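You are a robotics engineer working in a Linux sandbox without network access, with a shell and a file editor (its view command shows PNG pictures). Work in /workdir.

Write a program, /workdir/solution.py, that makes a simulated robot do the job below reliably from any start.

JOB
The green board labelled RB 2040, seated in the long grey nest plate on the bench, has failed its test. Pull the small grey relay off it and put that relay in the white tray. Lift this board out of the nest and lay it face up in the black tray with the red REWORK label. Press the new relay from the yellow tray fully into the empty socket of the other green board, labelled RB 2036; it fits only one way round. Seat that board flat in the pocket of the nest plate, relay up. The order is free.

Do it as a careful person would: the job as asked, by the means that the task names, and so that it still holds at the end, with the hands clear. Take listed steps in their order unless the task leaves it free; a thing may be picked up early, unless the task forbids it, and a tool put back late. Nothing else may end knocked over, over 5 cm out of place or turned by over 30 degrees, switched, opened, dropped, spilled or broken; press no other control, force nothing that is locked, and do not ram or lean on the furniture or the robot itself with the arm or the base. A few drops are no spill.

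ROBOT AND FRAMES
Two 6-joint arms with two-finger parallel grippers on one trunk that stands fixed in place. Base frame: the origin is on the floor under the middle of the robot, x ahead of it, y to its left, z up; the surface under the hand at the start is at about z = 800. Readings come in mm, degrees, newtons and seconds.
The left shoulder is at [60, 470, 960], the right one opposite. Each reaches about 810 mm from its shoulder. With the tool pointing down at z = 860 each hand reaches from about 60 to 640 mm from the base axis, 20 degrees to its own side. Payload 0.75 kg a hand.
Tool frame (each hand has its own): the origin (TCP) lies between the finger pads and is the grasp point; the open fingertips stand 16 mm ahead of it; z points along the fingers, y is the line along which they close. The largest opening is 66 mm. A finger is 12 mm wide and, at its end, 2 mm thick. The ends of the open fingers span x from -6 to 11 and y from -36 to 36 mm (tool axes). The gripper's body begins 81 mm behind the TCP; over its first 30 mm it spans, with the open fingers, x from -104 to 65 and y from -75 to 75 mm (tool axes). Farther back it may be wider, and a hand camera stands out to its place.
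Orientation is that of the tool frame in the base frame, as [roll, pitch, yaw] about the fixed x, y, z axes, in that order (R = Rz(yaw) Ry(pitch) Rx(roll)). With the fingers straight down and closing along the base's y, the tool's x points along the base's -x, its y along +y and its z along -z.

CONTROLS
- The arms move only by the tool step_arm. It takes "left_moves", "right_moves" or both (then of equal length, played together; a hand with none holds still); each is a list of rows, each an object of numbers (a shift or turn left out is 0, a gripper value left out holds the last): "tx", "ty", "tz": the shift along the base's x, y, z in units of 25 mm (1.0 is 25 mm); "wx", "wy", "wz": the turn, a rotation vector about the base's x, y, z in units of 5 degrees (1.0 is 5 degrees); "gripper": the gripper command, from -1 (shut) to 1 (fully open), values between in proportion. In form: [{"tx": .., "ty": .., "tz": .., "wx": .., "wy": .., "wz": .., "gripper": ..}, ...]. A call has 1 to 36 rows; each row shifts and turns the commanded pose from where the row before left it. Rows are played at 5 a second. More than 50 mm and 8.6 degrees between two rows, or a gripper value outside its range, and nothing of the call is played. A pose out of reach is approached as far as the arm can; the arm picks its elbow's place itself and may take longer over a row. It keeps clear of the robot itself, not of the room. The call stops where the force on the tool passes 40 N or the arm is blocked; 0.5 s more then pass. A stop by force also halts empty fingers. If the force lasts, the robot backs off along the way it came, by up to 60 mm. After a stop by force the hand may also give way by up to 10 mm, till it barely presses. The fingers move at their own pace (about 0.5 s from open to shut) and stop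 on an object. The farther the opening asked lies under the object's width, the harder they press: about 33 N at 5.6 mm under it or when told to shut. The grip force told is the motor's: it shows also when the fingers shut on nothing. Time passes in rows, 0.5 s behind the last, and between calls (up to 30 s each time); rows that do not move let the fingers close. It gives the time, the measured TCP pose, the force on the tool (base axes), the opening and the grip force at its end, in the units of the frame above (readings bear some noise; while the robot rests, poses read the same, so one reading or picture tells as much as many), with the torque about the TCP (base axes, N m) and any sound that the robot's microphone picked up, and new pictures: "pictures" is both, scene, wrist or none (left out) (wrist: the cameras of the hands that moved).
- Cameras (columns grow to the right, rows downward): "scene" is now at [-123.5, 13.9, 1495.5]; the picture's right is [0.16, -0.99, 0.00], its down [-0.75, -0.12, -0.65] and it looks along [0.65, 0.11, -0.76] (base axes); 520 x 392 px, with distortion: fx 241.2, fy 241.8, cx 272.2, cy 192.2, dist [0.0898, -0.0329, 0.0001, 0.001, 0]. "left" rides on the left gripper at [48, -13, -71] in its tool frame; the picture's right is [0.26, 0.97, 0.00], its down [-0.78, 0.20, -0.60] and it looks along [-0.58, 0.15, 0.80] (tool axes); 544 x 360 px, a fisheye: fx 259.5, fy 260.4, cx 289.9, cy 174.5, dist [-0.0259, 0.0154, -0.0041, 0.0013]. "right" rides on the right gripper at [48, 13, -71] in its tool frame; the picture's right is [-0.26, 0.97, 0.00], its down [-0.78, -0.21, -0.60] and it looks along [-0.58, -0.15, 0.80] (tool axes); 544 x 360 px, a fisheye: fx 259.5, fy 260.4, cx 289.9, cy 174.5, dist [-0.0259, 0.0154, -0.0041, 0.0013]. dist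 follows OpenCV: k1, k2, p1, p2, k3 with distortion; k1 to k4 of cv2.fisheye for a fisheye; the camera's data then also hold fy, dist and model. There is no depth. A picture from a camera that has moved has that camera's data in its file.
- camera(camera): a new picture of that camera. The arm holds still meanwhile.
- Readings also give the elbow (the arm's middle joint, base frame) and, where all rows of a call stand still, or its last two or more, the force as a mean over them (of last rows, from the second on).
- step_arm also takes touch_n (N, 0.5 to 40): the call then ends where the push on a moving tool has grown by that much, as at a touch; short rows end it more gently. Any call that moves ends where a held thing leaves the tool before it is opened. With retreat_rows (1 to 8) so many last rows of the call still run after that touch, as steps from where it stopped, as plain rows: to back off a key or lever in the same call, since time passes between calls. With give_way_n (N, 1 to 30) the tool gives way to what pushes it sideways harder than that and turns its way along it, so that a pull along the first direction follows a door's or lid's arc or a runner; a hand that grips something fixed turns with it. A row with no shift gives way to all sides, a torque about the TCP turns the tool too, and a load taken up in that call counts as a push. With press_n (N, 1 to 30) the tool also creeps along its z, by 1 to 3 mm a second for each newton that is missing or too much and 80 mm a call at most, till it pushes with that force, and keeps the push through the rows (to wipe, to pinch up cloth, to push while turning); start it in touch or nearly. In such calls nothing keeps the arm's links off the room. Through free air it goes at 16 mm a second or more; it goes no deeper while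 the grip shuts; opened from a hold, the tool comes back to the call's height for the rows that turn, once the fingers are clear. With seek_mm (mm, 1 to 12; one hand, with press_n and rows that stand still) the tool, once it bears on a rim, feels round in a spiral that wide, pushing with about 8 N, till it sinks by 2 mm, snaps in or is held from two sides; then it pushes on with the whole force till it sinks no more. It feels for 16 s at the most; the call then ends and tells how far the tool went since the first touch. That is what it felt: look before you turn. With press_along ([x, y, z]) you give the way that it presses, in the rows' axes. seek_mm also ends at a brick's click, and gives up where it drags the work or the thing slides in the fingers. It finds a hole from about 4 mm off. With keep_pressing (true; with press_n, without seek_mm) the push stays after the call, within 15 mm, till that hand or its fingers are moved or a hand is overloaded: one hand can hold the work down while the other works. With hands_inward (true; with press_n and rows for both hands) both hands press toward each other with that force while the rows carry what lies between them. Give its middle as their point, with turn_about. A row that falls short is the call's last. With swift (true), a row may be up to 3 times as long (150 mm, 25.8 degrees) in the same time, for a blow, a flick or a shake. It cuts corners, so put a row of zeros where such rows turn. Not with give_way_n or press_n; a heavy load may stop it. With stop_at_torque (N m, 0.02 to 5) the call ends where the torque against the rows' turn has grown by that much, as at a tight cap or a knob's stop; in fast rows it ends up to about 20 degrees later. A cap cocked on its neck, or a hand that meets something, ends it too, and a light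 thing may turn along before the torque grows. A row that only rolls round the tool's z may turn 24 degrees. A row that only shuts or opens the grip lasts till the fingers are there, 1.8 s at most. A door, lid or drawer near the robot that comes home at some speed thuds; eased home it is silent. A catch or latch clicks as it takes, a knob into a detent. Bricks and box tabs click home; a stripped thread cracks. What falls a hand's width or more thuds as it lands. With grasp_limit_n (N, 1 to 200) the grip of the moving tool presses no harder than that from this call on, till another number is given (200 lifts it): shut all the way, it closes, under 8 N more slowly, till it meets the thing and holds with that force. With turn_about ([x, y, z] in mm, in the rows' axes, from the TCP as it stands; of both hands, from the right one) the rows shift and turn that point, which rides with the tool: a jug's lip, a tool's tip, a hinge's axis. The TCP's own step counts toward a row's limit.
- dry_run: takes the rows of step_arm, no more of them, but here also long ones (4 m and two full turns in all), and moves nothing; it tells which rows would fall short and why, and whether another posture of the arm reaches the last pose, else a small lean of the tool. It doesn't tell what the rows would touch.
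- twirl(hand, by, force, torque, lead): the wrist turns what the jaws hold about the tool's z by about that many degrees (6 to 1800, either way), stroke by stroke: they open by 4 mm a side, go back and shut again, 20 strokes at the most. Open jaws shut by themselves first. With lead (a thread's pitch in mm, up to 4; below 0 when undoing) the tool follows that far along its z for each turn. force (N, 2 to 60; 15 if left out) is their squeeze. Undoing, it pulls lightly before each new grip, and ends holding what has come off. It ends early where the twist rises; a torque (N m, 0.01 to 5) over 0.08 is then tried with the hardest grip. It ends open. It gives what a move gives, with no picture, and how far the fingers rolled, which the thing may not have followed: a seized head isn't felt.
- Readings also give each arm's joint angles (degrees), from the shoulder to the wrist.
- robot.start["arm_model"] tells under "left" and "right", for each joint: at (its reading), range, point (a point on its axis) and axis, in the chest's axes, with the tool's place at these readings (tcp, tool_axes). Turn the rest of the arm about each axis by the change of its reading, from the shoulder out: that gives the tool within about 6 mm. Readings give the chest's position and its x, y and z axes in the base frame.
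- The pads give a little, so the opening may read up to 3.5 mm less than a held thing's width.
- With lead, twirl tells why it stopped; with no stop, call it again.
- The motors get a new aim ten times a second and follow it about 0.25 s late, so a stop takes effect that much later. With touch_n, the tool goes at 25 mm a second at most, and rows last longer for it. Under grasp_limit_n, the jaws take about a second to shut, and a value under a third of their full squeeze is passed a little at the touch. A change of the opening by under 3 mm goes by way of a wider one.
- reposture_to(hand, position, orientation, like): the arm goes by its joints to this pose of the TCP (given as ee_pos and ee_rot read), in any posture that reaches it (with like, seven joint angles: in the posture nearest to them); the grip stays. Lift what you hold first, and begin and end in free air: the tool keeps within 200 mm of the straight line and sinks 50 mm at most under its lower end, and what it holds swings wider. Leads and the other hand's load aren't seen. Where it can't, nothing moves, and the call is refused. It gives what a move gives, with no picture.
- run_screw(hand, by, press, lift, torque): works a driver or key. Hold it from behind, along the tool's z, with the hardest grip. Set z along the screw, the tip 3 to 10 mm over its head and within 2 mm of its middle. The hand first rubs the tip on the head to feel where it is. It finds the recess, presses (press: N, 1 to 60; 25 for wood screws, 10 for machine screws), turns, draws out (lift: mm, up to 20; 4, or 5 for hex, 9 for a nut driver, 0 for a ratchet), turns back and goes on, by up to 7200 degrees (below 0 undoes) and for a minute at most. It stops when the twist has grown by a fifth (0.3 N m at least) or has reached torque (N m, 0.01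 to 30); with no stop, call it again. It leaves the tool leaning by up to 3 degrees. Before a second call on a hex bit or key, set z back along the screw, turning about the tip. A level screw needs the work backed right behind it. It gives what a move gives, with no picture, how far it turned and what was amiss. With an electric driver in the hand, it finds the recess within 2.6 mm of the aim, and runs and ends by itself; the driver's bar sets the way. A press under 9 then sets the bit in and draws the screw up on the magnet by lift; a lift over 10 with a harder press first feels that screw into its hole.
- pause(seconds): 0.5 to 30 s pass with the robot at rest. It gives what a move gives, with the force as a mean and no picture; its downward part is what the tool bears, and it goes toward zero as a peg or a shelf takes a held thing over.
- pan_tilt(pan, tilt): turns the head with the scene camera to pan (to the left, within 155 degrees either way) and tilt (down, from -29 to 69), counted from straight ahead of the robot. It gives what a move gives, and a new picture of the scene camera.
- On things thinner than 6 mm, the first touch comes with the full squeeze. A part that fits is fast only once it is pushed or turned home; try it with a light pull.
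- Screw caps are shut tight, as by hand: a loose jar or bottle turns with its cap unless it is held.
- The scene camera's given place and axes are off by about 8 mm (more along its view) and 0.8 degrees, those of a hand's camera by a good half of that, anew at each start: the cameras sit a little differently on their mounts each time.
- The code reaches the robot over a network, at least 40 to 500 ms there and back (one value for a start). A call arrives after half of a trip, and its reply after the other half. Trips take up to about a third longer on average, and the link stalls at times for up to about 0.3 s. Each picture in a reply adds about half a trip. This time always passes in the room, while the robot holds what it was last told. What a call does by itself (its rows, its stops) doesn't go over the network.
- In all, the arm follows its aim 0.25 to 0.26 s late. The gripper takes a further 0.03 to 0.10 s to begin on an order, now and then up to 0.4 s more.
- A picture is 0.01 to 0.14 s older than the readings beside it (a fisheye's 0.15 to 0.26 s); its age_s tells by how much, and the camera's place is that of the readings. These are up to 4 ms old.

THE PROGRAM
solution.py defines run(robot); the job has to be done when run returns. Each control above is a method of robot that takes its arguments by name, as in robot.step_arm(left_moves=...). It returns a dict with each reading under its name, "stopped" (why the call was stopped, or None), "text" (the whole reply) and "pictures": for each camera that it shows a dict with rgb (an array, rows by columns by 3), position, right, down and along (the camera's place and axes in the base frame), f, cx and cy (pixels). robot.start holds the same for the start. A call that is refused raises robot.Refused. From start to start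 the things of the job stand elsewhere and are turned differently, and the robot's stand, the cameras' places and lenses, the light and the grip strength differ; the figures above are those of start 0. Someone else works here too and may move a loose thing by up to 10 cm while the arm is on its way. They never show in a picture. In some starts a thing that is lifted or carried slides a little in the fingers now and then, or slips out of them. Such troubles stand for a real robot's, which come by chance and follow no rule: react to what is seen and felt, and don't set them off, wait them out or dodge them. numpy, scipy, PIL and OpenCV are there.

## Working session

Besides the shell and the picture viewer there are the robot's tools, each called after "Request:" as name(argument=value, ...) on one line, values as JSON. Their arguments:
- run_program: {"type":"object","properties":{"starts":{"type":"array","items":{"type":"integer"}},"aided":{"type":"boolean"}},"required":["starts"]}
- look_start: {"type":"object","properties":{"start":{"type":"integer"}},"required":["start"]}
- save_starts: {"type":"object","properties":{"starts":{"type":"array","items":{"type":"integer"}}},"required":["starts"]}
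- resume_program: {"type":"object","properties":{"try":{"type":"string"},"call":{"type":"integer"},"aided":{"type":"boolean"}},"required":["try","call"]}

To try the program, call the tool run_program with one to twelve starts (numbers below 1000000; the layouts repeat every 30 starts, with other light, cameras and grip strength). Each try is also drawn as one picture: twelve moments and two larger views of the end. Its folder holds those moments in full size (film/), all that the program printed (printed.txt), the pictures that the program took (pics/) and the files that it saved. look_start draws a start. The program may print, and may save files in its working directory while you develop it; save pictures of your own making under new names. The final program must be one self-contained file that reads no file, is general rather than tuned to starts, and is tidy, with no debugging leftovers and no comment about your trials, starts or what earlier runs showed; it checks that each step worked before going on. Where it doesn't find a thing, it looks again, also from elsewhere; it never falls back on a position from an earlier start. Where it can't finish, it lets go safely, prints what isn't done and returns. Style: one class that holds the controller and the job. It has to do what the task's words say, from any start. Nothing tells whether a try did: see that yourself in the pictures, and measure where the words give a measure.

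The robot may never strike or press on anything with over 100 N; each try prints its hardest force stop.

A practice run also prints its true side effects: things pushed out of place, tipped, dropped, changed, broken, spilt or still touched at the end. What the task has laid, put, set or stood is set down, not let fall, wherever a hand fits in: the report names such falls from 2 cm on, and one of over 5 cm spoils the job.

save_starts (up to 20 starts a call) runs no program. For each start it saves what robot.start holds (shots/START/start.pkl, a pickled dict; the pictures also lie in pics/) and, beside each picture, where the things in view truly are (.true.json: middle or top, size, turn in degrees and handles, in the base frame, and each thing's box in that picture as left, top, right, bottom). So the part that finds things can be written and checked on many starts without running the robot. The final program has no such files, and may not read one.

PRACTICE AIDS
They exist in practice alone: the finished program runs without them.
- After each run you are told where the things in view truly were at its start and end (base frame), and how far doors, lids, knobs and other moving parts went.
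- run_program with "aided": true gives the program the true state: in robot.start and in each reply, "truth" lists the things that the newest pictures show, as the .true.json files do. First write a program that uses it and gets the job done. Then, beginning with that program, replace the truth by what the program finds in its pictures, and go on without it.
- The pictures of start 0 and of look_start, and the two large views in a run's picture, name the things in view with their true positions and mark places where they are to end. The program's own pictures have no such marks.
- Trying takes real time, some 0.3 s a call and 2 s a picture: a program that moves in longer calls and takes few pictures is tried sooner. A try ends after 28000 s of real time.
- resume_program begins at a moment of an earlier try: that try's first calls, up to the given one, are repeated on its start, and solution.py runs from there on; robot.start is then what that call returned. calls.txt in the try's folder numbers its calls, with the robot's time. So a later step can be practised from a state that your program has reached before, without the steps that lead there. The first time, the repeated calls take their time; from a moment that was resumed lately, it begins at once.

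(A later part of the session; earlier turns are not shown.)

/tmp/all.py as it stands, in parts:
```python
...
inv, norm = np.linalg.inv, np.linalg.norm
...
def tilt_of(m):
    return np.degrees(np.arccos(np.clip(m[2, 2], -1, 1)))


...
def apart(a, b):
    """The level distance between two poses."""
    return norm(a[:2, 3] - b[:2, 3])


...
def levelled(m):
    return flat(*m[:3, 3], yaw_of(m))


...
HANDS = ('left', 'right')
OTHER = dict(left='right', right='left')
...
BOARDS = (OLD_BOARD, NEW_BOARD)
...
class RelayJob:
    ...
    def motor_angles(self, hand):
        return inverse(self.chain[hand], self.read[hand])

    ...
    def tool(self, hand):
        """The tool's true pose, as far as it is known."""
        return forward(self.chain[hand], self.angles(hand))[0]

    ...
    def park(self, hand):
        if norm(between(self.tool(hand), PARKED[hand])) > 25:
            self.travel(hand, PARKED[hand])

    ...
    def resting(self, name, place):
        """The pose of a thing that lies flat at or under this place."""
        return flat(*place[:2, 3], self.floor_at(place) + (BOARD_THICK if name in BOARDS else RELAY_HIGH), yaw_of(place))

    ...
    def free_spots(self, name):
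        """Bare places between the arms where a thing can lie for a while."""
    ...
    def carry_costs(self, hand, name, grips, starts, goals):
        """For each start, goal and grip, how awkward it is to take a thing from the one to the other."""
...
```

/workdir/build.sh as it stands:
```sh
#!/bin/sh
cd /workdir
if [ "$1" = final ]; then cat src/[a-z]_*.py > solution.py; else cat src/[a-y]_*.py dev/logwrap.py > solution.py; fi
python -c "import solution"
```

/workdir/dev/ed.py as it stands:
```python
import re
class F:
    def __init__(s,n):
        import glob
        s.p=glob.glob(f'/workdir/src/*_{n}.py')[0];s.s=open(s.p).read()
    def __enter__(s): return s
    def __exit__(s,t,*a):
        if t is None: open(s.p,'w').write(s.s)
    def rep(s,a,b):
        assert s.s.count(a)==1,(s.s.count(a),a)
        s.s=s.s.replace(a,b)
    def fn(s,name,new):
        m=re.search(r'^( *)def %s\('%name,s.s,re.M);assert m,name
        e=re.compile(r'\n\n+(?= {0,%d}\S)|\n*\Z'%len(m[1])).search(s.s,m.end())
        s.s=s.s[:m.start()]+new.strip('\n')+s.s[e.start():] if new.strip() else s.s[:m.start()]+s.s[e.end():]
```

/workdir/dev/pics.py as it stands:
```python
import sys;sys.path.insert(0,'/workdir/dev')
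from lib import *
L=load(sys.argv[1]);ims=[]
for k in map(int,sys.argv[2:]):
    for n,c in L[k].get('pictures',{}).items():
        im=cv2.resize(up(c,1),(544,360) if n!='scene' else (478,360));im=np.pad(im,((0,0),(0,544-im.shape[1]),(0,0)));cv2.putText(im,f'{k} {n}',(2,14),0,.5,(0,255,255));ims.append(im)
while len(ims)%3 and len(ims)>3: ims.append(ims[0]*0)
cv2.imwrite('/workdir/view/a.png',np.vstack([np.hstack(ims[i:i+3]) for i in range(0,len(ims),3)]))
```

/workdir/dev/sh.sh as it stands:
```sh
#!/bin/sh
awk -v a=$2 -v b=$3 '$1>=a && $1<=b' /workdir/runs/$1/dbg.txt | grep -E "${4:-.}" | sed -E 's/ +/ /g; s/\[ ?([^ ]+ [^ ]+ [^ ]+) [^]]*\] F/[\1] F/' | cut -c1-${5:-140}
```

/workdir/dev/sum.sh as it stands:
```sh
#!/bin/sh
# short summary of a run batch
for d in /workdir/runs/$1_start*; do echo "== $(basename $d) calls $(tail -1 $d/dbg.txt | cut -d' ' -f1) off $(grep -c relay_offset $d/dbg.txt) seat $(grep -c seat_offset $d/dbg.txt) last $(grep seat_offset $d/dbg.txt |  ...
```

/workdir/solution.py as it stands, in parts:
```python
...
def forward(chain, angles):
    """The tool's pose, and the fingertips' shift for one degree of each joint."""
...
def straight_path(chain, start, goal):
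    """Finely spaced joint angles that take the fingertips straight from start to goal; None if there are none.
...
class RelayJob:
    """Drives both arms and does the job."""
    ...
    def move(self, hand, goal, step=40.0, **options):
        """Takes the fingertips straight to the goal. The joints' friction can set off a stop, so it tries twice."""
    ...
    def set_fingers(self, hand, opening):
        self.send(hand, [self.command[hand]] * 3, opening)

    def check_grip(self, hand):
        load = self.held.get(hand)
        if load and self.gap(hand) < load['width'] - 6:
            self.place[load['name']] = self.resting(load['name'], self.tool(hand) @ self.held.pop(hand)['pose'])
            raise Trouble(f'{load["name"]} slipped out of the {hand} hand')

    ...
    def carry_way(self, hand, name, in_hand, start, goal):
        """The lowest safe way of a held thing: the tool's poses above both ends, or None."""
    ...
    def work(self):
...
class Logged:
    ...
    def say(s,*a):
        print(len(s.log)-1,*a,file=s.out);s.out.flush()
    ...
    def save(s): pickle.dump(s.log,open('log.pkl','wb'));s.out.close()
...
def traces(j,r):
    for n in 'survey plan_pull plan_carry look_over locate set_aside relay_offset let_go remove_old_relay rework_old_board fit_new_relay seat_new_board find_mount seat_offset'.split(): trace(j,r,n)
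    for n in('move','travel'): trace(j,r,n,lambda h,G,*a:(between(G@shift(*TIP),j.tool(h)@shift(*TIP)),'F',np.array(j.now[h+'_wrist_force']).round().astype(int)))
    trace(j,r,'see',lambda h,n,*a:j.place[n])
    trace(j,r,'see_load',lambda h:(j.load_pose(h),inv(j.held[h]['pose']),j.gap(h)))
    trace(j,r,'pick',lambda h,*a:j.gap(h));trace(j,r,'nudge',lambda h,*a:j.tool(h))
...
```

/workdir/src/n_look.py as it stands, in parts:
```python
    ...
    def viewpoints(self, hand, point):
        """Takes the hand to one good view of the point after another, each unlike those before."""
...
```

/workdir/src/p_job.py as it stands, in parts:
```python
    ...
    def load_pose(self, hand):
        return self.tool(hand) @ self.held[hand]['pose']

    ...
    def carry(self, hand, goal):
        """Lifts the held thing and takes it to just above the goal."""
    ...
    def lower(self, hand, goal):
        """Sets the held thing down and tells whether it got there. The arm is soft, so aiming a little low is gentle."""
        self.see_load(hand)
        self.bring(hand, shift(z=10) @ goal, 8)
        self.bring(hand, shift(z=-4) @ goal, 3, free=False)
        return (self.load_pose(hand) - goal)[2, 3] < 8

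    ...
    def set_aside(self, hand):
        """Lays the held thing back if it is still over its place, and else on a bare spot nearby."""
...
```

```bash
cd /workdir; cp -r src old/src_020; dev/sum.sh 020; dev/sh.sh 020_start18 15 125 "TRUE|TROUBLE|see |offset|locate|plan|let_go|pick|set_aside" 130
```

```text
== 020_start1 calls 166 off 4 seat 5 last  (-1.0,-0.2,0.2 y0.0 t0.1) 
== 020_start14 calls 152 off 4 seat 5 last  (-1.0,-1.2,0.0 y-0.0 t0.0) 
== 020_start15 calls 178 off 4 seat 6 last  (0.3,0.4,0.3 y-0.3 t0.2) 
== 020_start16 calls 182 off 4 seat 6 last  (1.4,-0.5,0.3 y0.2 t0.4) 
== 020_start17 calls 190 off 4 seat 7 last  (0.4,-0.5,-0.1 y-0.1 t0.3) 
== 020_start18 calls 250 off 5 seat 6 last  (-0.5,-0.7,-0.1 y-0.2 t0.4) 
24 STOP stopped in row 18 (left hand): the held thing left the tool; the commanded pose is now the measured one ['take_over', 'carry', 'move', 'follow', 'send']
24 TROUBLE move board RB 2040 slipped out of the left hand
68 TROUBLE remove_old_relay the right hand does not get down to the old board
== 020_start19 calls 177 off 4 seat 6 last  (-0.8,-0.7,-0.2 y0.2 t0.1) 
16 see left OB -> True (506.4,115.0,810.9 y89.8 t0.0)
18 see left OB -> True (506.1,114.7,811.3 y89.7 t0.0)
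22 pick left OB H(18.0,4.0,8.5 y0 p16 r0) -> 11.80
23 TRUE OB 498 107 853 89 1
23 TRUE relay 494 125 857 89 1
24 TRUE OB 430 26 819 109 17
24 TRUE relay 422 42 823 109 17
24 TROUBLE move board RB 2040 slipped out of the left hand
29 see left OB -> True (436.7,31.6,815.2 y108.2 t16.9)
31 see left OB -> True (436.4,31.6,814.6 y108.3 t16.6)
33 see left OB -> True (436.8,31.6,814.9 y108.2 t16.2)
33 locate OB -> 
33 plan_pull -> (436.8,31.6,814.9 y108.2 t16.2) left H(18.0,4.0,9.8 y0 p32 r0) H(-12.0,22.0,0.0 y-60 p-46 r-0) 
39 see right OB -> False (436.8,31.6,814.9 y108.2 t16.2)
41 see right OB -> False (436.8,31.6,814.9 y108.2 t16.2)
43 see right OB -> False (436.8,31.6,814.9 y108.2 t16.2)
45 see right OB -> True (438.1,29.1,811.2 y117.4 t0.0)
47 see right OB -> False (438.1,29.1,811.2 y117.4 t0.0)
49 see right OB -> False (438.1,29.1,811.2 y117.4 t0.0)
51 see right OB -> False (438.1,29.1,811.2 y117.4 t0.0)
55 see left OB -> True (436.2,31.4,814.8 y108.3 t16.4)
57 see left OB -> True (435.4,31.3,814.7 y108.4 t16.6)
59 TRUE OB 432 26 818 108 16
59 TRUE relay 424 42 823 108 16
63 TRUE OB 431 25 819 110 17
63 pick left OB H(18.0,4.0,9.8 y0 p32 r0) -> 11.40
64 TRUE relay 423 41 825 110 16
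66 see right OB -> False (435.4,31.3,814.7 y108.4 t16.6)
68 TRUE OB 432 26 819 110 15
68 TROUBLE remove_old_relay the right hand does not get down to the old board
74 TRUE OB 435 28 821 110 1
74 TRUE relay 425 43 825 110 1
75 TRUE OB 435 23 814 110 9
75 TRUE relay 425 39 817 110 8
75 set_aside left -> 
79 let_go left -> 
83 see left OB -> True (443.6,28.6,810.5 y109.1 t8.2)
85 see left OB -> True (443.1,28.5,810.1 y108.9 t9.0)
87 see left OB -> True (443.1,28.7,810.5 y108.9 t9.3)
87 locate OB -> 
87 plan_pull -> (323.7,-92.2,805.6 y-90.0 t0.0) left H(18.0,4.0,9.8 y180 p32 r0) H(41.0,-16.0,0.0 y0 p42 r0) 
87 locate OB -> 
87 plan_carry OB .. -> right H(18.0,4.0,9.2 y90 p24 r-0) (323.7,-92.2,805.6 y-90.0 t0.0) True 
91 see right OB -> True (431.5,29.6,805.6 y118.6 t0.0)
93 see right OB -> True (426.2,20.4,789.0 y111.5 t0.0)
93 locate OB -> 
93 plan_carry OB .. -> right H(18.0,4.0,8.5 y-90 p-16 r0) (323.7,-92.2,805.6 y-90.0 t0.0) True 
95 see right OB -> True (431.3,21.1,792.9 y110.9 t8.0)
97 see right OB -> True (430.7,22.4,793.8 y111.0 t8.3)
99 pick right OB H(18.0,4.0,8.5 y-90 p-16 r0) -> 27.50
100 TRUE OB 434 22 875 110 8
100 TRUE relay 424 37 878 110 8
101 TRUE OB 340 -81 873 -98 1
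101 TRUE relay 341 -100 876 -98 1
102 TRUE OB 334 -88 871 -92 2
102 TRUE relay 337 -106 875 -92 2
105 TRUE OB 332 -88 838 -92 2
105 TRUE relay 335 -106 841 -92 2
106 TRUE OB 333 -89 820 -92 2
106 TRUE relay 336 -107 823 -92 2
108 TRUE OB 333 -89 810 -92 0
108 TRUE relay 337 -107 813 -92 0
110 let_go right -> 
111 see right OB -> True (325.4,-96.3,790.0 y-89.8 t2.5)
115 see left OB -> True (341.8,-84.7,806.0 y-92.4 t0.0)
117 see left OB -> True (341.1,-83.1,806.4 y-92.1 t0.0)
119 see left OB -> True (340.9,-83.2,806.2 y-92.1 t0.0)
120 TRUE OB 331 -92 810 -92 0
120 TRUE relay 334 -110 813 -92 0
121 TRUE OB 333 -93 810 -92 0
121 TRUE relay 336 -111 813 -92 0
123 TRUE OB 336 -93 810 -91 0
123 TRUE relay 339 -111 813 -91 0
125 TRUE OB 333 -93 810 -92 0
```

```bash
cd /workdir/dev; python pics.py 020_start18 33 39 41 43 45 66; cat ../src/c_board.py
```

```text
# ---------------------------------------------------------------- the boards
# Board frame: origin in the middle of the upper face, x toward the socket's end, y toward the label.

BOARD_HALF = np.array([50.0, 35.0])
BOARD_THICK = 1.6
VIAS = np.pad([
    (27.26, 30.39), (39.83, 30.88), (35.89, 27.11), (38.22, 26.56), (42.91, 26.89), (23.77, 22.95),
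    (-31.77, 20.38), (-6.02, 18.82), (9.10, 17.47), (-8.43, 14.69), (42.41, 3.57), (40.42, 1.93), (37.88, 1.42),
    (44.07, -4.96), (39.28, -7.29), (38.85, -13.77), (42.61, -15.67), (44.16, -27.22), (34.04, -5.53),
    (6.51, -7.06), (1.42, -6.90), (-0.34, -3.92), (-3.75, -3.60), (-3.16, -11.34), (-5.06, -14.09),
    (-5.12, -16.25), (1.62, -15.53), (-0.76, -24.49), (-33.06, -29.88), (-37.15, -22.69), (-32.35, -13.73),
    (-27.18, -11.39), (-26.63, 0.32), (-20.65, -15.38), (25.28, -18.38), (-27.10, 19.09), (-21.43, 13.19),
    (-31.87, -10.08), (43.85, -18.89)], ((0, 0), (0, 1)))


def round_peaks(r, where):
    """Pixels of the round peaks of the image r."""
    j, i = np.nonzero((r == cv2.dilate(r, np.ones((3, 3)))) & where)
    dx, dy = (r[j, i + 1] - r[j, i - 1]) / 2, (r[j + 1, i] - r[j - 1, i]) / 2
    xx, yy = r[j, i + 1] + r[j, i - 1] - 2 * r[j, i], r[j + 1, i] + r[j - 1, i] - 2 * r[j, i]
    xy = (r[j + 1, i + 1] + r[j - 1, i - 1] - r[j + 1, i - 1] - r[j - 1, i + 1]) / 4
    det = np.maximum(xx * yy - xy * xy, 1e-12)
    dots = np.c_[i - (yy * dx - xy * dy) / det, j - (xx * dy - xy * dx) / det]
    return dots[det > 0.15 * (xx + yy) ** 2]


def via_dots(pic):
    """Pixels of the small bright spots that lie on green."""
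    rgb = pic['rgb'].astype(np.float32)
    light = np.log(rgb[..., 0] + 0.5 * rgb[..., 1] + 20)
    r = blur(light, 1.0) - blur(light, 2.0)
    green = (greenness(blur(rgb, 1.5)) > 0.07).astype(np.uint8)
    green = cv2.dilate(cv2.morphologyEx(green, cv2.MORPH_CLOSE, np.ones((31, 31))), np.ones((9, 9)))
    return round_peaks(r, (r > 0.012) & (green > 0) & (pic['open'] > 0))


def greenness(rgb):
    return (rgb[..., 1] - np.maximum(rgb[..., 0], 0.92 * rgb[..., 2])) / (rgb[..., 1] + 25)


def fit_marks(pic, marks, dots, seen, tolerance):
    """Refines the pose, in the camera's frame, of a pattern of marks that show as dots; gives it and how many agree."""
    tree, start = cKDTree(dots), seen
    for reach in np.array([2.5, 2.5, 2, 1, 0.4]) + tolerance:
        distance, nearest = tree.query(project(pic, apply(seen, marks)))
        near, spots = marks[distance < reach], dots[nearest[distance < reach]]
        if len(near) < 6:
            return start, 0
        seen = seen @ from_vector(solve(
            lambda v: (project(pic, apply(seen @ from_vector(v), near)) - spots).ravel(), 6, reach / 5,
            lambda v: to_vector(inv(start) @ seen @ from_vector(v)) / [10, 10, 10, 3, 3, 5], 3))
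    distance, nearest = tree.query(project(pic, apply(seen, marks)))
    return seen, len(set(nearest[distance < tolerance]))


def search_marks(pic, marks, dots, guess, radius, swing, tolerance=0.5, enough=22):
    """Looks for a flat pattern of marks within radius and swing of a guessed pose in the camera's frame."""
    spots = on_plane(pic, inv(guess), dots, marks[0, 2])
    spots = spots[norm(spots, axis=1) < radius + 62]
    best = guess, 0
    if len(spots) < 8:
        return best
    cell, guesses = 1.25, [(np.inf, 0, 0, 0, 0)]
    cells = int(2 * radius / cell) + 1
    eye = inv(guess)[:3, 3] - (0, 0, marks[0, 2])
    for yaw, scale in grid(np.arange(-swing, swing + 0.1, 2.5), np.arange(0.88, 1.13, 0.04)):
        votes = (spots[:, None] - scale * apply(spin(z=yaw), marks)[None, :, :2]).reshape(-1, 2)
        votes = ((votes[abs(votes).max(1) < radius] + radius) / cell).astype(int)
        tally = np.bincount(votes[:, 0] * cells + votes[:, 1], minlength=cells * cells).reshape(cells, cells)
        tally = tally[1:, 1:] + tally[:-1, 1:] + tally[1:, :-1] + tally[:-1, :-1]
        place = (np.array(np.unravel_index(tally.argmax(), tally.shape)) + 1) * cell - radius
        guesses.append((tally.max(), *(eye + (np.r_[place, 0] - eye) / scale), yaw))
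    for _, x, y, z, yaw in sorted(guesses, reverse=True)[:25]:
        seen, count = fit_marks(pic, marks, dots, guess @ flat(x, y, z, yaw), tolerance)
        if count > best[1]:
            best = seen, count
        if count >= enough:
            break
    return best


def search_board(pic, guess, radius, swing):
    return search_marks(pic, VIAS, via_dots(pic), guess, radius, swing)
```

View /workdir/view/a.png

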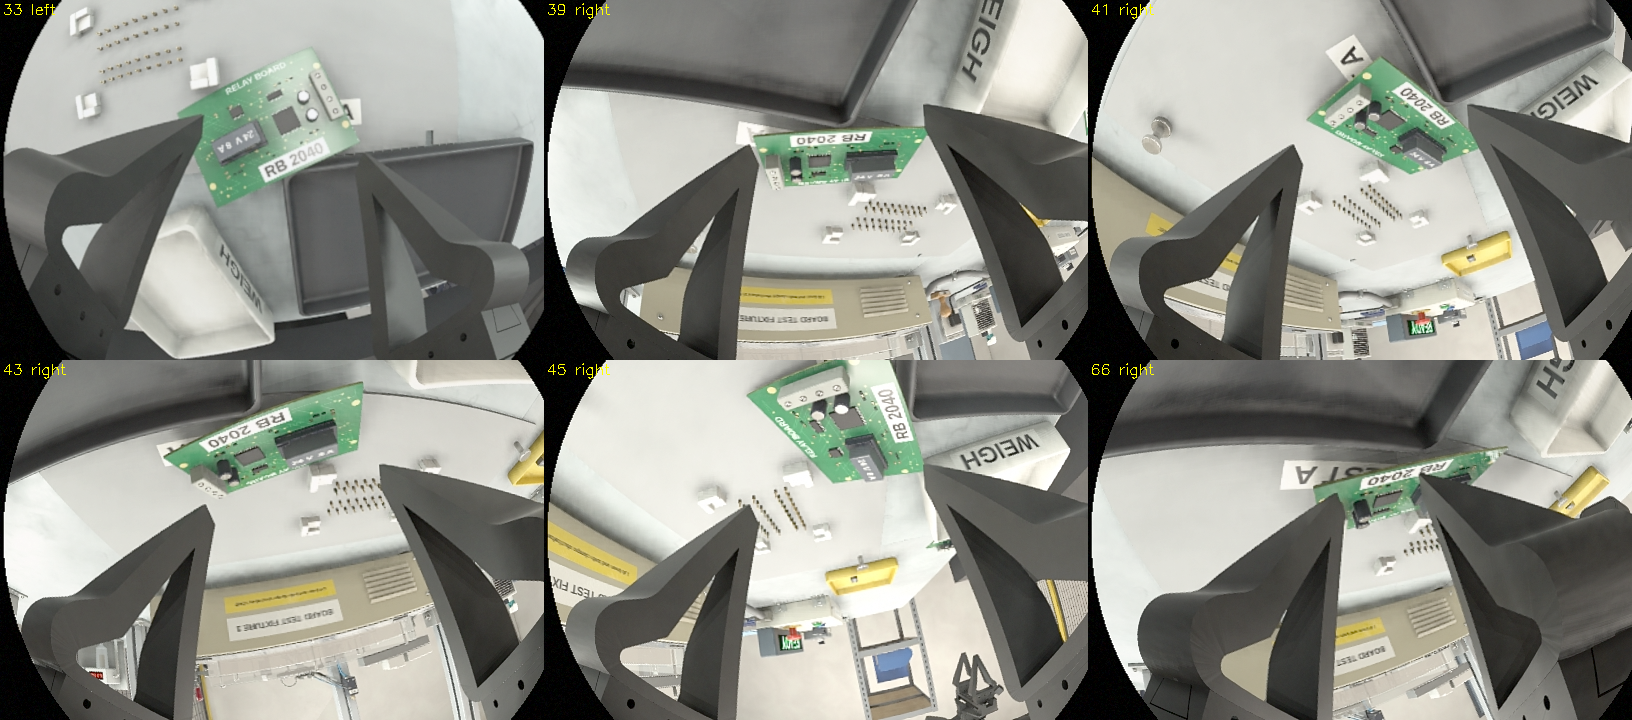

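```bash
cd /workdir/dev; python - <<'E'
from ed import F
with F('look') as f:
    f.rep('''    def viewpoints(self, hand, point):
        """Takes the hand to one good view of the point after another, each unlike those before."""
        self.park(OTHER[hand])
''','''    def viewpoints(self, hand, place):
        """Takes the hand to one good view of a thing's top after another, each unlike those before."""
        point = place[:3, 3]
        self.park(OTHER[hand])
''')
    f.rep("np.arccos(-sight[:, 2] / distance)","np.arccos(-sight @ place[:3, 2] / distance)")
    f.rep("self.viewpoints(hand, self.place[name][:3, 3])","self.viewpoints(hand, self.place[name])")
    f.rep("(name not in BOARDS or len(self.sightings[hand]) >= 3)","(name not in BOARDS or self.calibrated(hand))")
    f.rep('''        pic['board'], sightings = seen, self.sightings[hand]
        rest = self.resting(name, board)
        first = self.first_seen.get((hand, name))
        if not first or apart(board, self.place[name]) > (25 if len(sightings) < 3 else 6):
            first = self.first_seen[hand, name] = dict(group=len(self.given[hand]), about=rest)
        if len(sightings) < 3 or (tilt_of(board) < 3 and abs(board[2, 3] - rest[2, 3]) < 8):
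            sightings.append(dict(first, spread=1 if count > 17 else 2, angles=self.motor_angles(hand),
                                  board=self.mount[hand] @ seen))
            self.calibrate(hand)
            board = levelled(self.tool(hand) @ self.mount[hand] @ seen)
        self.place[name] = board
        return True
''','''        pic['board'], rest, trusted = seen, self.resting(name, board), self.calibrated(hand)
        level = tilt_of(board) < 3 and abs(board[2, 3] - rest[2, 3]) < 8 if trusted else tilt_of(self.place[name]) < 3
        first = self.first_seen.get((hand, name))
        if not first or apart(board, self.place[name]) > (6 if trusted else 25):
            first = dict(group=len(self.given[hand]), about=rest if level or trusted else self.place[name])
        if level or not trusted:
            self.sightings[hand].append(dict(first, spread=1 if count > 17 else 2, angles=self.motor_angles(hand),
                                             board=self.mount[hand] @ seen))
            self.calibrate(hand)
            board = self.tool(hand) @ self.mount[hand] @ seen
        self.place[name], self.first_seen[hand, name] = levelled(board) if level else board, first
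        return True
''')
with F('ctrl') as f:
    f.rep('''    def calibrate(self, hand):''','''    def calibrated(self, hand):
        return len(self.sightings[hand]) >= 3

    def calibrate(self, hand):''')
with F('plan') as f:
    f.rep("return min(HANDS, key=lambda hand: norm(self.chain[hand]['shoulder'] - place[:3, 3]))",
          "return min(HANDS, key=lambda hand: (not self.calibrated(hand), norm(self.chain[hand]['shoulder'] - place[:3, 3])))")
    f.rep('''        best = np.inf, None
''','''        detour[0] += np.inf if tilt_of(board) > 4 else 0
        best = np.inf, None
''')
with F('job') as f:
    f.fn('set_aside','''    def set_aside(self, hand):
        """Lays the held thing back if it is still over where it lay flat, and else on a bare spot nearby."""
        load, here = self.held[hand], self.load_pose(hand)
        name = load['name']
        former = [self.resting(name, self.place[name])] if name in self.place and tilt_of(self.place[name]) < 4 else []
        if not former or apart(former[0], here) > 15:
            spots = np.reshape([*self.free_spots(name), *former], (-1, 4, 4))
            cost = self.carry_costs(hand, name, inv(load['pose'])[None], here[None], spots).ravel()
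            if np.isfinite(cost).any():
                self.carry(hand, spots[np.argmin(cost + norm(spots[:, :3, 3] - here[:3, 3], axis=1) / 100)])
        self.lower(hand, self.resting(name, self.load_pose(hand)))
''')
E
cd ..; ./build.sh; dev/sh.sh 020_start14 40 125 "TROUBLE|plan|let_go|pick|see_load|remove|rework|fit_new|look_over" 100; cat dev/e10r.py
```

```text
48 pick right OB H(18.0,4.0,9.8 y0 p-32 r0) -> 11.70
56 see_load right -> (272.6,-196.1,830.3 y90.4 t0.5) H(16.4,3.6,8.5 y-0 p-32 r0) 11.70
60 plan_carry the old relay .. -> right H(-1.6,-0.4,-5.4 y-0 p-32 r0) (301.5,103.2,816.0 y90.0 t0.0)
63 look_over -> False 
64 see_load right -> (298.1,105.6,849.5 y90.9 t0.7) H(-2.9,0.3,-5.1 y-0 p-32 r0) 11.70
70 let_go right -> 
71 remove_old_relay -> 
73 look_over -> False 
79 rework_old_board -> 
81 look_over -> False 
89 plan_carry the new relay .. -> left H(0.0,0.0,-5.4 y180 p16 r0) (250.6,254.3,814.0 y130.8 t0.0) T
95 pick left the new relay H(0.0,0.0,-5.4 y180 p16 r0) -> 11.50
98 look_over -> False 
99 see_load left -> (249.4,253.8,841.0 y130.2 t0.3) H(-0.0,0.1,-6.6 y-180 p16 r0) 11.50
101 see_load left -> (250.2,255.2,832.1 y130.9 t0.2) H(0.0,0.2,-6.4 y-180 p16 r0) 11.50
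104 see_load left -> (251.2,254.9,814.2 y130.8 t0.1) H(0.0,0.2,-6.4 y-180 p16 r0) 11.50
108 see_load left -> (251.2,254.6,822.9 y130.9 t0.2) H(0.0,0.2,-6.4 y-180 p16 r0) 11.50
113 let_go left -> 
119 fit_new_relay -> 
121 look_over -> False 
121 plan_carry NB .. -> left H(18.0,4.0,7.9 y90 p8 r0) (490.5,98.8,809.8 y89.0 t0.0) True 
def run(robot):
    import re
    j=RelayJob(robot);rng=np.random.default_rng(0);out=[]
    j.travel('left',hand_at([300,250,1000],-60,0));j.park('right');n=0;a=hand_balls('left')
    while n<70:
        S=hand_at((rng.uniform(60,290),rng.uniform(-50,250),900),rng.uniform(-180,180),rng.uniform(-45,45))
        if min(spare_angle(inverse(j.chain['left'],shift(z=-z)@S)) for z in (0,120))<10 or ball_places(S,a)[:,0].min()>170: continue
        n+=1
        rows=[between(j.command['left'],S)]+[np.r_[0,0,-4.,0,0,0]]*35
        o=robot.dry_run(left_moves=[dict(zip(('tx','ty','tz','wx','wy','wz'),np.r_[s[:3]/25,s[3:]/5].tolist())) for s in rows])
        m=re.search(r"row (\d+): the arm would meet the robot",o['text'])
        out.append((shift(z=-4*(int(m[1])-2 if m else 35))@S,int(m[1]) if m else 0))
    pickle.dump(out,open('dry.pkl','wb'))
```

```bash
cd /workdir; grep -c "def calibrated" src/m_ctrl.py; grep -c "former" src/p_job.py; grep -c "trusted" src/n_look.py; ./build.sh && echo built; ls runs | tail -3; dev/sh.sh 020_start14 56 64 "move|TRUE" 120; dev/sh.sh 020_start14 95 104 "move|TRUE" 120
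```

```text
1
3
5
built
020_start17
020_start18
020_start19
58 move left H(246.4,-152.7,831.7 y71 p43 r1) 5 -> [-3. -0.8 -0.6] F [ 7 -18 -3]
59 move left H(297.9,-74.0,882.3 y70 p42 r-0) 15 -> [-2.2 -1.7 0.2] F [ 10 -13 0]
61 TRUE relay 273 -175 854 90 1
61 move right H(267.9,-180.1,853.6 y90 p-32 r-0) 8 -> [2.3 3.7 2.1] F [ 7 6 -2]
62 TRUE relay 302 104 843 91 1
62 move right H(301.9,101.7,853.6 y90 p-32 r0) 20 -> [-4.4 1.4 -9.6] F [ 0 2 -2]
96 TRUE relay 443 356 835 90 0
96 move left H(435.9,354.6,835.7 y-90 p16 r0) 8 -> [-1.4 0.2 -2.] F [-4 3 -6]
97 TRUE relay 258 256 836 131 0
97 move left H(249.3,253.9,835.7 y-49 p16 r0) 20 -> [0. 0.1 -1.6] F [ 8 -10 -2]
100 TRUE relay 258 257 827 131 0
100 move left H(251.0,254.6,824.5 y-49 p16 r0) 6 -> [-1.3 0.7 1.] F [-4 5 -2]
102 TRUE relay 260 257 822 131 0
102 move left H(251.0,255.1,820.0 y-49 p16 r0) 4 -> [0.4 -0.1 0.3] F [ 3 -4 -1]
103 TRUE relay 259 257 809 131 0
103 move left H(251.0,255.1,805.0 y-49 p16 r0) 2 -> [-0.1 0.3 3.] F [-2 5 7]
```

```bash
cd /workdir; cat > dev/drop.py <<'E'


def run(robot):
    r=Logged(robot);j=RelayJob(r);r.job=j;traces(j,r)
    rng=np.random.default_rng(int(robot.start['pictures']['scene']['rgb'].sum())+SEED)
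    todo=list(DROPS);carry=j.carry
    def dropping(hand,goal):
        load=j.held[hand]
        if load['name'] not in todo: return carry(hand,goal)
        todo.remove(load['name'])
        ends=j.carry_way(hand,load['name'],load['pose'],j.load_pose(hand),goal)
        j.move(hand,ends[0],8)
        path=straight_path(j.chain[hand],*ends);f=rng.uniform(*SPAN);f=float(np.clip(f,0.02,1))
        j.move(hand,forward(j.chain[hand],path[int(f*(len(path)-1))])[0],20)
        r.say('DROP',load['name'],'%.2f'%f)
        j.set_fingers(hand,load['width']+7);j.set_fingers(hand,0);j.check_grip(hand)
        j.move(hand,ends[1],20)
    j.carry=dropping
    try: j.work()
    except Exception: r.say(traceback.format_exc());raise
    finally: r.save()
E
./build.sh; cat dev/drop.py >> solution.py; echo "SEED=0;DROPS=[OLD_RELAY,NEW_RELAY];SPAN=(-0.2,1.2)" >> solution.py; sed -i 's/TROUBLE|STOP|NOTE|Error/TROUBLE|STOP|NOTE|Error|DROP/' dev/sum.sh
```

```text
(no output)
```

Request:
run_program(starts=[30,32,33,35,36,37], aided=true)

```text
start 30: the program ran to its end; ended at 567 s after 201 calls; force stops 0; side effects: none; picture: runs/021_start30/film.png
truly, at the start (base frame, mm): relay board middle [500.0, 112.0, 816.0], turned 90.0 degrees; plug-in relay middle [496.0, 130.0, 820.0], turned 90.0 degrees; weighing tray middle [301.0, 156.0, 817.0], turned -101.0 degrees; rework tray top [297.0, -110.0, 804.0], turned -88.0 degrees; empty-socket board middle [289.0, 305.0, 806.0], turned 90.0 degrees; grey nest pocket top [500.0, 112.0, 809.0], turned 90.0 degrees; rework tray middle [297.0, -110.0, 811.0], turned -88.0 degrees; nest plate middle [500.0, 82.0, 812.0], turned 90.0 degrees; plug-in relay middle [445.0, 367.0, 810.0], turned 90.0 degrees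; relay tray middle [430.0, 392.0, 809.0], turned 90.0 degrees; start button middle [555.0, 547.0, 860.0], slid to -0.0 (shut 0.0, open 4.0); reset button middle [555.0, 605.0, 860.0], slid to -0.0 (shut 0.0, open 4.0); emergency stop button middle [620.0, 555.0, 878.0], slid to 0.0 (shut 0.0, open 8.0)
truly, at the end (base frame, mm): relay board middle [297.0, -53.0, 810.0], turned 89.0 degrees; plug-in relay middle [314.0, 155.0, 810.0], turned 93.0 degrees; weighing tray middle [301.0, 156.0, 817.0], turned -101.0 degrees; rework tray top [297.0, -110.0, 804.0], turned -88.0 degrees; empty-socket board middle [500.0, 111.0, 816.0], turned 90.0 degrees; grey nest pocket top [500.0, 112.0, 809.0], turned 90.0 degrees; relay tray middle [430.0, 389.0, 809.0], turned 91.0 degrees; lid valve lever middle [552.0, -445.0, 896.0], turned to -25.0 degrees (shut -25.0, open 25.0); start button middle [555.0, 547.0, 860.0], slid to -0.0 (shut 0.0, open 4.0); reset button middle [555.0, 605.0, 860.0], slid to -0.0 (shut 0.0, open 4.0); emergency stop button middle [620.0, 555.0, 878.0], slid to 0.0 (shut 0.0, open 8.0); rework tray middle [297.0, -110.0, 811.0], turned -88.0 degrees; mode dial middle [580.0, 680.0, 864.0], turned to 0.0 degrees (shut 0.0, open 120.0); tool drawer middle [408.0, -410.0, 617.0], slid to 0.0 (shut 0.0, open 380.0); plug-in relay middle [496.0, 129.0, 820.0], turned 90.0 degrees
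truly, parts that move: start button slides from 0 (shut) to 4 (open) mm: -0 at the start, -0 to -0 on the way, -0 at the end; reset button slides from 0 (shut) to 4 (open) mm: -0 at the start, -0 to -0 on the way, -0 at the end; emergency stop button slides from 0 (shut) to 8 (open) mm: 0 at the start, 0 to 0 on the way, 0 at the end; mode dial turns from 0 (shut) to 120 (open) degrees: 0 at the start, 0 to 0 on the way, 0 at the end; lid valve lever turns from -25 (shut) to 25 (open) degrees: -25 at the start, -25 to -25 on the way, -25 at the end; tool drawer slides from 0 (shut) to 380 (open) mm: 0 at the start, 0 to 0 on the way, 0 at the end; acrylic lid turns from 0 (shut) to 80 (open) degrees: -0 at the start, -0 to -0 on the way, -0 at the end; outer clamp bar turns from 0 (shut) to 88 (open) degrees: 0 at the start, 0 to 0 on the way, 0 at the end
Trouble: the old relay slipped out of the left hand
Trouble: the new relay slipped out of the left hand
Done: putting the old relay in the white tray
Done: laying board RB 2040 in the black tray
Done: pressing the new relay into board RB 2036
Done: seating board RB 2036 in the nest

start 32: the program ran to its end; ended at 513 s after 181 calls; force stops 0; side effects: none; picture: runs/021_start32/film.png
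truly, at the start (base frame, mm): relay board middle [550.0, 181.0, 816.0], turned 90.0 degrees; plug-in relay middle [546.0, 199.0, 820.0], turned 90.0 degrees; weighing tray middle [370.0, 181.0, 817.0], turned 90.0 degrees; rework tray top [380.0, -39.0, 804.0], turned 90.0 degrees; empty-socket board middle [315.0, 413.0, 806.0], turned -101.0 degrees; grey nest pocket top [550.0, 181.0, 809.0], turned 90.0 degrees; lid valve lever middle [602.0, -445.0, 896.0], turned to -25.0 degrees (shut -25.0, open 25.0); relay tray middle [480.0, 461.0, 809.0], turned 90.0 degrees; plug-in relay middle [495.0, 436.0, 810.0], turned 90.0 degrees; start button middle [605.0, 547.0, 860.0], slid to -0.0 (shut 0.0, open 4.0); reset button middle [605.0, 605.0, 860.0], slid to -0.0 (shut 0.0, open 4.0); emergency stop button middle [670.0, 555.0, 878.0], slid to 0.0 (shut 0.0, open 8.0); mode dial middle [630.0, 680.0, 864.0], turned to 0.0 degrees (shut 0.0, open 120.0); tool drawer middle [458.0, -410.0, 617.0], slid to 0.0 (shut 0.0, open 380.0)
truly, at the end (base frame, mm): relay board middle [385.0, 12.0, 810.0], turned 91.0 degrees; plug-in relay middle [383.0, 149.0, 810.0], turned 90.0 degrees; weighing tray middle [370.0, 181.0, 817.0], turned 90.0 degrees; rework tray top [379.0, -39.0, 804.0], turned 90.0 degrees; empty-socket board middle [548.0, 182.0, 816.0], turned 90.0 degrees; grey nest pocket top [549.0, 181.0, 809.0], turned 90.0 degrees; relay tray middle [480.0, 461.0, 809.0], turned 90.0 degrees; lid valve lever middle [602.0, -445.0, 896.0], turned to -25.0 degrees (shut -25.0, open 25.0); start button middle [605.0, 547.0, 860.0], slid to -0.0 (shut 0.0, open 4.0); reset button middle [605.0, 605.0, 860.0], slid to -0.0 (shut 0.0, open 4.0); plug-in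 relay middle [544.0, 200.0, 820.0], turned 91.0 degrees; tool drawer middle [458.0, -410.0, 617.0], slid to 0.0 (shut 0.0, open 380.0)
truly, parts that move: lid valve lever turns from -25 (shut) to 25 (open) degrees: -25 at the start, -25 to -25 on the way, -25 at the end; start button slides from 0 (shut) to 4 (open) mm: -0 at the start, -0 to -0 on the way, -0 at the end; reset button slides from 0 (shut) to 4 (open) mm: -0 at the start, -0 to -0 on the way, -0 at the end; emergency stop button slides from 0 (shut) to 8 (open) mm: 0 at the start, 0 to 0 on the way, 0 at the end; mode dial turns from 0 (shut) to 120 (open) degrees: 0 at the start, 0 to 0 on the way, 0 at the end; tool drawer slides from 0 (shut) to 380 (open) mm: 0 at the start, 0 to 0 on the way, 0 at the end; acrylic lid turns from 0 (shut) to 80 (open) degrees: -0 at the start, -0 to -0 on the way, -0 at the end; outer clamp bar turns from 0 (shut) to 88 (open) degrees: 0 at the start, 0 to 0 on the way, 0 at the end
Trouble: the old relay slipped out of the left hand
Trouble: the new relay slipped out of the left hand
Done: putting the old relay in the white tray
Done: laying board RB 2040 in the black tray
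Done: pressing the new relay into board RB 2036
Done: seating board RB 2036 in the nest

start 33: the program ran to its end; ended at 935 s after 240 calls; force stops 0; side effects: none; picture: runs/021_start33/film.png
truly, at the start (base frame, mm): relay board middle [500.0, 18.0, 816.0], turned 90.0 degrees; plug-in relay middle [496.0, 36.0, 820.0], turned 90.0 degrees; weighing tray middle [320.0, 18.0, 817.0], turned 90.0 degrees; rework tray top [330.0, -202.0, 804.0], turned 90.0 degrees; empty-socket board middle [305.0, 180.0, 806.0], turned -113.0 degrees; grey nest pocket top [500.0, 18.0, 809.0], turned 90.0 degrees; plug-in relay middle [445.0, 273.0, 810.0], turned 90.0 degrees; relay tray middle [430.0, 298.0, 809.0], turned 90.0 degrees; rework tray middle [330.0, -202.0, 811.0], turned 90.0 degrees; start button middle [555.0, 447.0, 860.0], slid to -0.0 (shut 0.0, open 4.0); nest plate middle [500.0, -12.0, 812.0], turned 90.0 degrees; emergency stop button middle [620.0, 455.0, 878.0], slid to 0.0 (shut 0.0, open 8.0); reset button middle [555.0, 505.0, 860.0], slid to -0.0 (shut 0.0, open 4.0); mode dial middle [580.0, 580.0, 864.0], turned to 0.0 degrees (shut 0.0, open 120.0); tester power switch middle [580.0, 648.0, 864.0], turned to 60.0 degrees (shut 0.0, open 60.0); outer toggle clamp middle [835.0, 195.0, 952.0], turned to -0.0 degrees (shut 0.0, open 58.0)
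truly, at the end (base frame, mm): relay board middle [325.0, -176.0, 810.0], turned 89.0 degrees; plug-in relay middle [321.0, -58.0, 814.0], turned -94.0 degrees; weighing tray middle [291.0, 27.0, 817.0], turned 91.0 degrees; rework tray top [330.0, -202.0, 804.0], turned 90.0 degrees; empty-socket board middle [499.0, 18.0, 816.0], turned 90.0 degrees; grey nest pocket top [500.0, 18.0, 809.0], turned 90.0 degrees; relay tray middle [430.0, 298.0, 809.0], turned 90.0 degrees; rework tray middle [330.0, -202.0, 811.0], turned 90.0 degrees; lid valve lever middle [552.0, -545.0, 896.0], turned to -25.0 degrees (shut -25.0, open 25.0); start button middle [555.0, 447.0, 860.0], slid to -0.0 (shut 0.0, open 4.0); reset button middle [555.0, 505.0, 860.0], slid to -0.0 (shut 0.0, open 4.0); mode dial middle [580.0, 580.0, 864.0], turned to 0.0 degrees (shut 0.0, open 120.0); emergency stop button middle [620.0, 455.0, 878.0], slid to 0.0 (shut 0.0, open 8.0); tester power switch middle [580.0, 648.0, 864.0], turned to 60.0 degrees (shut 0.0, open 60.0); tool drawer middle [408.0, -510.0, 617.0], slid to 0.0 (shut 0.0, open 380.0)
truly, parts that move: start button slides from 0 (shut) to 4 (open) mm: -0 at the start, -0 to -0 on the way, -0 at the end; emergency stop button slides from 0 (shut) to 8 (open) mm: 0 at the start, 0 to 0 on the way, 0 at the end; reset button slides from 0 (shut) to 4 (open) mm: -0 at the start, -0 to -0 on the way, -0 at the end; mode dial turns from 0 (shut) to 120 (open) degrees: 0 at the start, 0 to 0 on the way, 0 at the end; tester power switch turns from 0 (shut) to 60 (open) degrees: 60 at the start, 60 to 60 on the way, 60 at the end; outer toggle clamp turns from 0 (shut) to 58 (open) degrees: -0 at the start, -0 to -0 on the way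, -0 at the end; tool drawer slides from 0 (shut) to 380 (open) mm: 0 at the start, 0 to 0 on the way, 0 at the end; lid valve lever turns from -25 (shut) to 25 (open) degrees: -25 at the start, -25 to -25 on the way, -25 at the end
Trouble: the old relay slipped out of the right hand
Trouble: the old relay is not to be seen near [327. -67.]
Trouble: the old relay is not to be seen near [327. -67.]
Trouble: the old relay is not to be seen near [327. -67.]
Trouble: the old relay is not to be seen near [327. -67.]
Trouble: the new relay slipped out of the left hand
Not done: putting the old relay in the white tray
Done: laying board RB 2040 in the black tray
Done: pressing the new relay into board RB 2036
Done: seating board RB 2036 in the nest

start 35: the program ran to its end; ended at 646 s after 225 calls; force stops 0; side effects: none; picture: runs/021_start35/film.png
truly, at the start (base frame, mm): relay board middle [551.0, 10.0, 816.0], turned 90.0 degrees; plug-in relay middle [547.0, 28.0, 820.0], turned 90.0 degrees; weighing tray middle [371.0, 10.0, 817.0], turned 90.0 degrees; rework tray top [381.0, -210.0, 804.0], turned 90.0 degrees; empty-socket board middle [286.0, 159.0, 806.0], turned 114.0 degrees; grey nest pocket top [551.0, 10.0, 809.0], turned 90.0 degrees; rework tray middle [381.0, -210.0, 811.0], turned 90.0 degrees; nest plate middle [551.0, -20.0, 812.0], turned 90.0 degrees; plug-in relay middle [496.0, 265.0, 810.0], turned 90.0 degrees; relay tray middle [481.0, 290.0, 809.0], turned 90.0 degrees
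truly, at the end (base frame, mm): relay board middle [366.0, -197.0, 810.0], turned 91.0 degrees; plug-in relay middle [359.0, -1.0, 810.0], turned 96.0 degrees; weighing tray middle [371.0, 11.0, 817.0], turned 90.0 degrees; rework tray top [381.0, -210.0, 804.0], turned 90.0 degrees; empty-socket board middle [552.0, 9.0, 816.0], turned 90.0 degrees; grey nest pocket top [551.0, 10.0, 809.0], turned 90.0 degrees; lid valve lever middle [552.0, -495.0, 896.0], turned to -25.0 degrees (shut -25.0, open 25.0); start button middle [555.0, 497.0, 860.0], slid to -0.0 (shut 0.0, open 4.0); rework tray middle [381.0, -210.0, 811.0], turned 90.0 degrees; relay tray middle [481.0, 290.0, 809.0], turned 90.0 degrees; reset button middle [555.0, 555.0, 860.0], slid to -0.0 (shut 0.0, open 4.0); emergency stop button middle [620.0, 505.0, 878.0], slid to 0.0 (shut 0.0, open 8.0); mode dial middle [580.0, 630.0, 864.0], turned to 0.0 degrees (shut 0.0, open 120.0); tool drawer middle [408.0, -460.0, 617.0], slid to 0.0 (shut 0.0, open 380.0); tester power switch middle [580.0, 698.0, 864.0], turned to 60.0 degrees (shut 0.0, open 60.0)
truly, parts that move: start button slides from 0 (shut) to 4 (open) mm: -0 at the start, -0 to -0 on the way, -0 at the end; reset button slides from 0 (shut) to 4 (open) mm: -0 at the start, -0 to -0 on the way, -0 at the end; emergency stop button slides from 0 (shut) to 8 (open) mm: 0 at the start, 0 to 0 on the way, 0 at the end; mode dial turns from 0 (shut) to 120 (open) degrees: 0 at the start, 0 to 0 on the way, 0 at the end; tester power switch turns from 0 (shut) to 60 (open) degrees: 60 at the start, 60 to 60 on the way, 60 at the end; lid valve lever turns from -25 (shut) to 25 (open) degrees: -25 at the start, -25 to -25 on the way,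 -25 at the end; tool drawer slides from 0 (shut) to 380 (open) mm: 0 at the start, 0 to 0 on the way, 0 at the end; acrylic lid turns from 0 (shut) to 80 (open) degrees: -0 at the start, -0 to -0 on the way, -0 at the end
Trouble: the old relay slipped out of the right hand
Trouble: the new relay slipped out of the left hand
Done: putting the old relay in the white tray
Done: laying board RB 2040 in the black tray
Done: pressing the new relay into board RB 2036
Done: seating board RB 2036 in the nest

start 36: the program ran to its end; ended at 639 s after 206 calls; force stops 0; side effects: none; picture: runs/021_start36/film.png
truly, at the start (base frame, mm): relay board middle [500.0, 177.0, 816.0], turned 90.0 degrees; plug-in relay middle [496.0, 195.0, 820.0], turned 90.0 degrees; weighing tray middle [288.0, 184.0, 817.0], turned -4.0 degrees; rework tray top [330.0, -43.0, 804.0], turned 90.0 degrees; empty-socket board middle [293.0, 373.0, 806.0], turned 16.0 degrees; grey nest pocket top [500.0, 177.0, 809.0], turned 90.0 degrees; lid valve lever middle [552.0, -445.0, 896.0], turned to -25.0 degrees (shut -25.0, open 25.0); plug-in relay middle [445.0, 432.0, 810.0], turned 90.0 degrees; relay tray middle [430.0, 457.0, 809.0], turned 90.0 degrees; start button middle [555.0, 547.0, 860.0], slid to -0.0 (shut 0.0, open 4.0); reset button middle [555.0, 605.0, 860.0], slid to -0.0 (shut 0.0, open 4.0); emergency stop button middle [620.0, 555.0, 878.0], slid to 0.0 (shut 0.0, open 8.0); mode dial middle [580.0, 680.0, 864.0], turned to 0.0 degrees (shut 0.0, open 120.0); tool drawer middle [408.0, -410.0, 617.0], slid to 0.0 (shut 0.0, open 380.0); nest plate middle [500.0, 147.0, 812.0], turned 90.0 degrees
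truly, at the end (base frame, mm): relay board middle [319.0, -25.0, 810.0], turned -88.0 degrees; plug-in relay middle [281.0, 175.0, 810.0], turned -93.0 degrees; weighing tray middle [288.0, 184.0, 817.0], turned -4.0 degrees; rework tray top [330.0, -43.0, 804.0], turned 90.0 degrees; empty-socket board middle [501.0, 177.0, 816.0], turned 90.0 degrees; grey nest pocket top [500.0, 177.0, 809.0], turned 90.0 degrees; relay tray middle [430.0, 457.0, 809.0], turned 90.0 degrees; lid valve lever middle [552.0, -445.0, 896.0], turned to -25.0 degrees (shut -25.0, open 25.0); plug-in relay middle [497.0, 195.0, 820.0], turned 90.0 degrees; emergency stop button middle [620.0, 555.0, 878.0], slid to 0.0 (shut 0.0, open 8.0); mode dial middle [580.0, 680.0, 864.0], turned to 0.0 degrees (shut 0.0, open 120.0); tool drawer middle [408.0, -410.0, 617.0], slid to 0.0 (shut 0.0, open 380.0); nest plate middle [500.0, 147.0, 812.0], turned 90.0 degrees
truly, parts that move: lid valve lever turns from -25 (shut) to 25 (open) degrees: -25 at the start, -25 to -25 on the way, -25 at the end; start button slides from 0 (shut) to 4 (open) mm: -0 at the start, -0 to -0 on the way, -0 at the end; reset button slides from 0 (shut) to 4 (open) mm: -0 at the start, -0 to -0 on the way, -0 at the end; emergency stop button slides from 0 (shut) to 8 (open) mm: 0 at the start, 0 to 0 on the way, 0 at the end; mode dial turns from 0 (shut) to 120 (open) degrees: 0 at the start, 0 to 0 on the way, 0 at the end; tool drawer slides from 0 (shut) to 380 (open) mm: 0 at the start, 0 to 0 on the way, 0 at the end; outer clamp bar turns from 0 (shut) to 88 (open) degrees: 0 at the start, 0 to 0 on the way, 0 at the end; acrylic lid turns from 0 (shut) to 80 (open) degrees: -0 at the start, -0 to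 -0 on the way, -0 at the end
Trouble: the old relay slipped out of the left hand
Trouble: the old relay does not show under the left hand
Trouble: the new relay slipped out of the left hand
Done: putting the old relay in the white tray
Done: laying board RB 2040 in the black tray
Done: pressing the new relay into board RB 2036
Done: seating board RB 2036 in the nest

start 37: the program ran to its end; ended at 543 s after 199 calls; force stops 0; side effects: none; picture: runs/021_start37/film.png
truly, at the start (base frame, mm): relay board middle [500.0, 184.0, 816.0], turned 90.0 degrees; plug-in relay middle [496.0, 202.0, 820.0], turned 90.0 degrees; weighing tray middle [322.0, 228.0, 817.0], turned 88.0 degrees; rework tray top [308.0, -109.0, 804.0], turned -92.0 degrees; empty-socket board middle [286.0, 398.0, 806.0], turned -78.0 degrees; grey nest pocket top [500.0, 184.0, 809.0], turned 90.0 degrees; rework tray middle [308.0, -109.0, 811.0], turned -92.0 degrees; nest plate middle [500.0, 154.0, 812.0], turned 90.0 degrees; plug-in relay middle [445.0, 439.0, 810.0], turned 90.0 degrees; relay tray middle [430.0, 464.0, 809.0], turned 90.0 degrees; start button middle [555.0, 497.0, 860.0], slid to -0.0 (shut 0.0, open 4.0); reset button middle [555.0, 555.0, 860.0], slid to -0.0 (shut 0.0, open 4.0); emergency stop button middle [620.0, 505.0, 878.0], slid to 0.0 (shut 0.0, open 8.0); mode dial middle [580.0, 630.0, 864.0], turned to 0.0 degrees (shut 0.0, open 120.0)
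truly, at the end (base frame, mm): relay board middle [318.0, -63.0, 810.0], turned 90.0 degrees; plug-in relay middle [311.0, 213.0, 810.0], turned 121.0 degrees; weighing tray middle [322.0, 228.0, 817.0], turned 88.0 degrees; rework tray top [308.0, -109.0, 804.0], turned -92.0 degrees; empty-socket board middle [499.0, 184.0, 816.0], turned 91.0 degrees; grey nest pocket top [499.0, 184.0, 809.0], turned 90.0 degrees; relay tray middle [430.0, 464.0, 809.0], turned 90.0 degrees; lid valve lever middle [552.0, -495.0, 896.0], turned to -25.0 degrees (shut -25.0, open 25.0); start button middle [555.0, 497.0, 860.0], slid to -0.0 (shut 0.0, open 4.0); reset button middle [555.0, 555.0, 860.0], slid to -0.0 (shut 0.0, open 4.0); emergency stop button middle [620.0, 505.0, 878.0], slid to 0.0 (shut 0.0, open 8.0); mode dial middle [580.0, 630.0, 864.0], turned to 0.0 degrees (shut 0.0, open 120.0); plug-in relay middle [494.0, 202.0, 820.0], turned 92.0 degrees; rework tray middle [308.0, -109.0, 811.0], turned -92.0 degrees; tool drawer middle [408.0, -460.0, 617.0], slid to 0.0 (shut 0.0, open 380.0); tester power switch middle [580.0, 698.0, 864.0], turned to 60.0 degrees (shut 0.0, open 60.0)
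truly, parts that move: start button slides from 0 (shut) to 4 (open) mm: -0 at the start, -0 to -0 on the way, -0 at the end; reset button slides from 0 (shut) to 4 (open) mm: -0 at the start, -0 to -0 on the way, -0 at the end; emergency stop button slides from 0 (shut) to 8 (open) mm: 0 at the start, 0 to 0 on the way, 0 at the end; mode dial turns from 0 (shut) to 120 (open) degrees: 0 at the start, 0 to 0 on the way, 0 at the end; tester power switch turns from 0 (shut) to 60 (open) degrees: 60 at the start, 60 to 60 on the way, 60 at the end; lid valve lever turns from -25 (shut) to 25 (open) degrees: -25 at the start, -25 to -25 on the way, -25 at the end; tool drawer slides from 0 (shut) to 380 (open) mm: 0 at the start, 0 to 0 on the way, 0 at the end; outer clamp bar turns from 0 (shut) to 88 (open) degrees: 0 at the start, 0 to 0 on the way, 0 at the end
Trouble: the old relay slipped out of the left hand
Trouble: the old relay is no longer where it was
Trouble: the new relay slipped out of the left hand
Done: putting the old relay in the white tray
Done: laying board RB 2040 in the black tray
Done: pressing the new relay into board RB 2036
Done: seating board RB 2036 in the nest
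```

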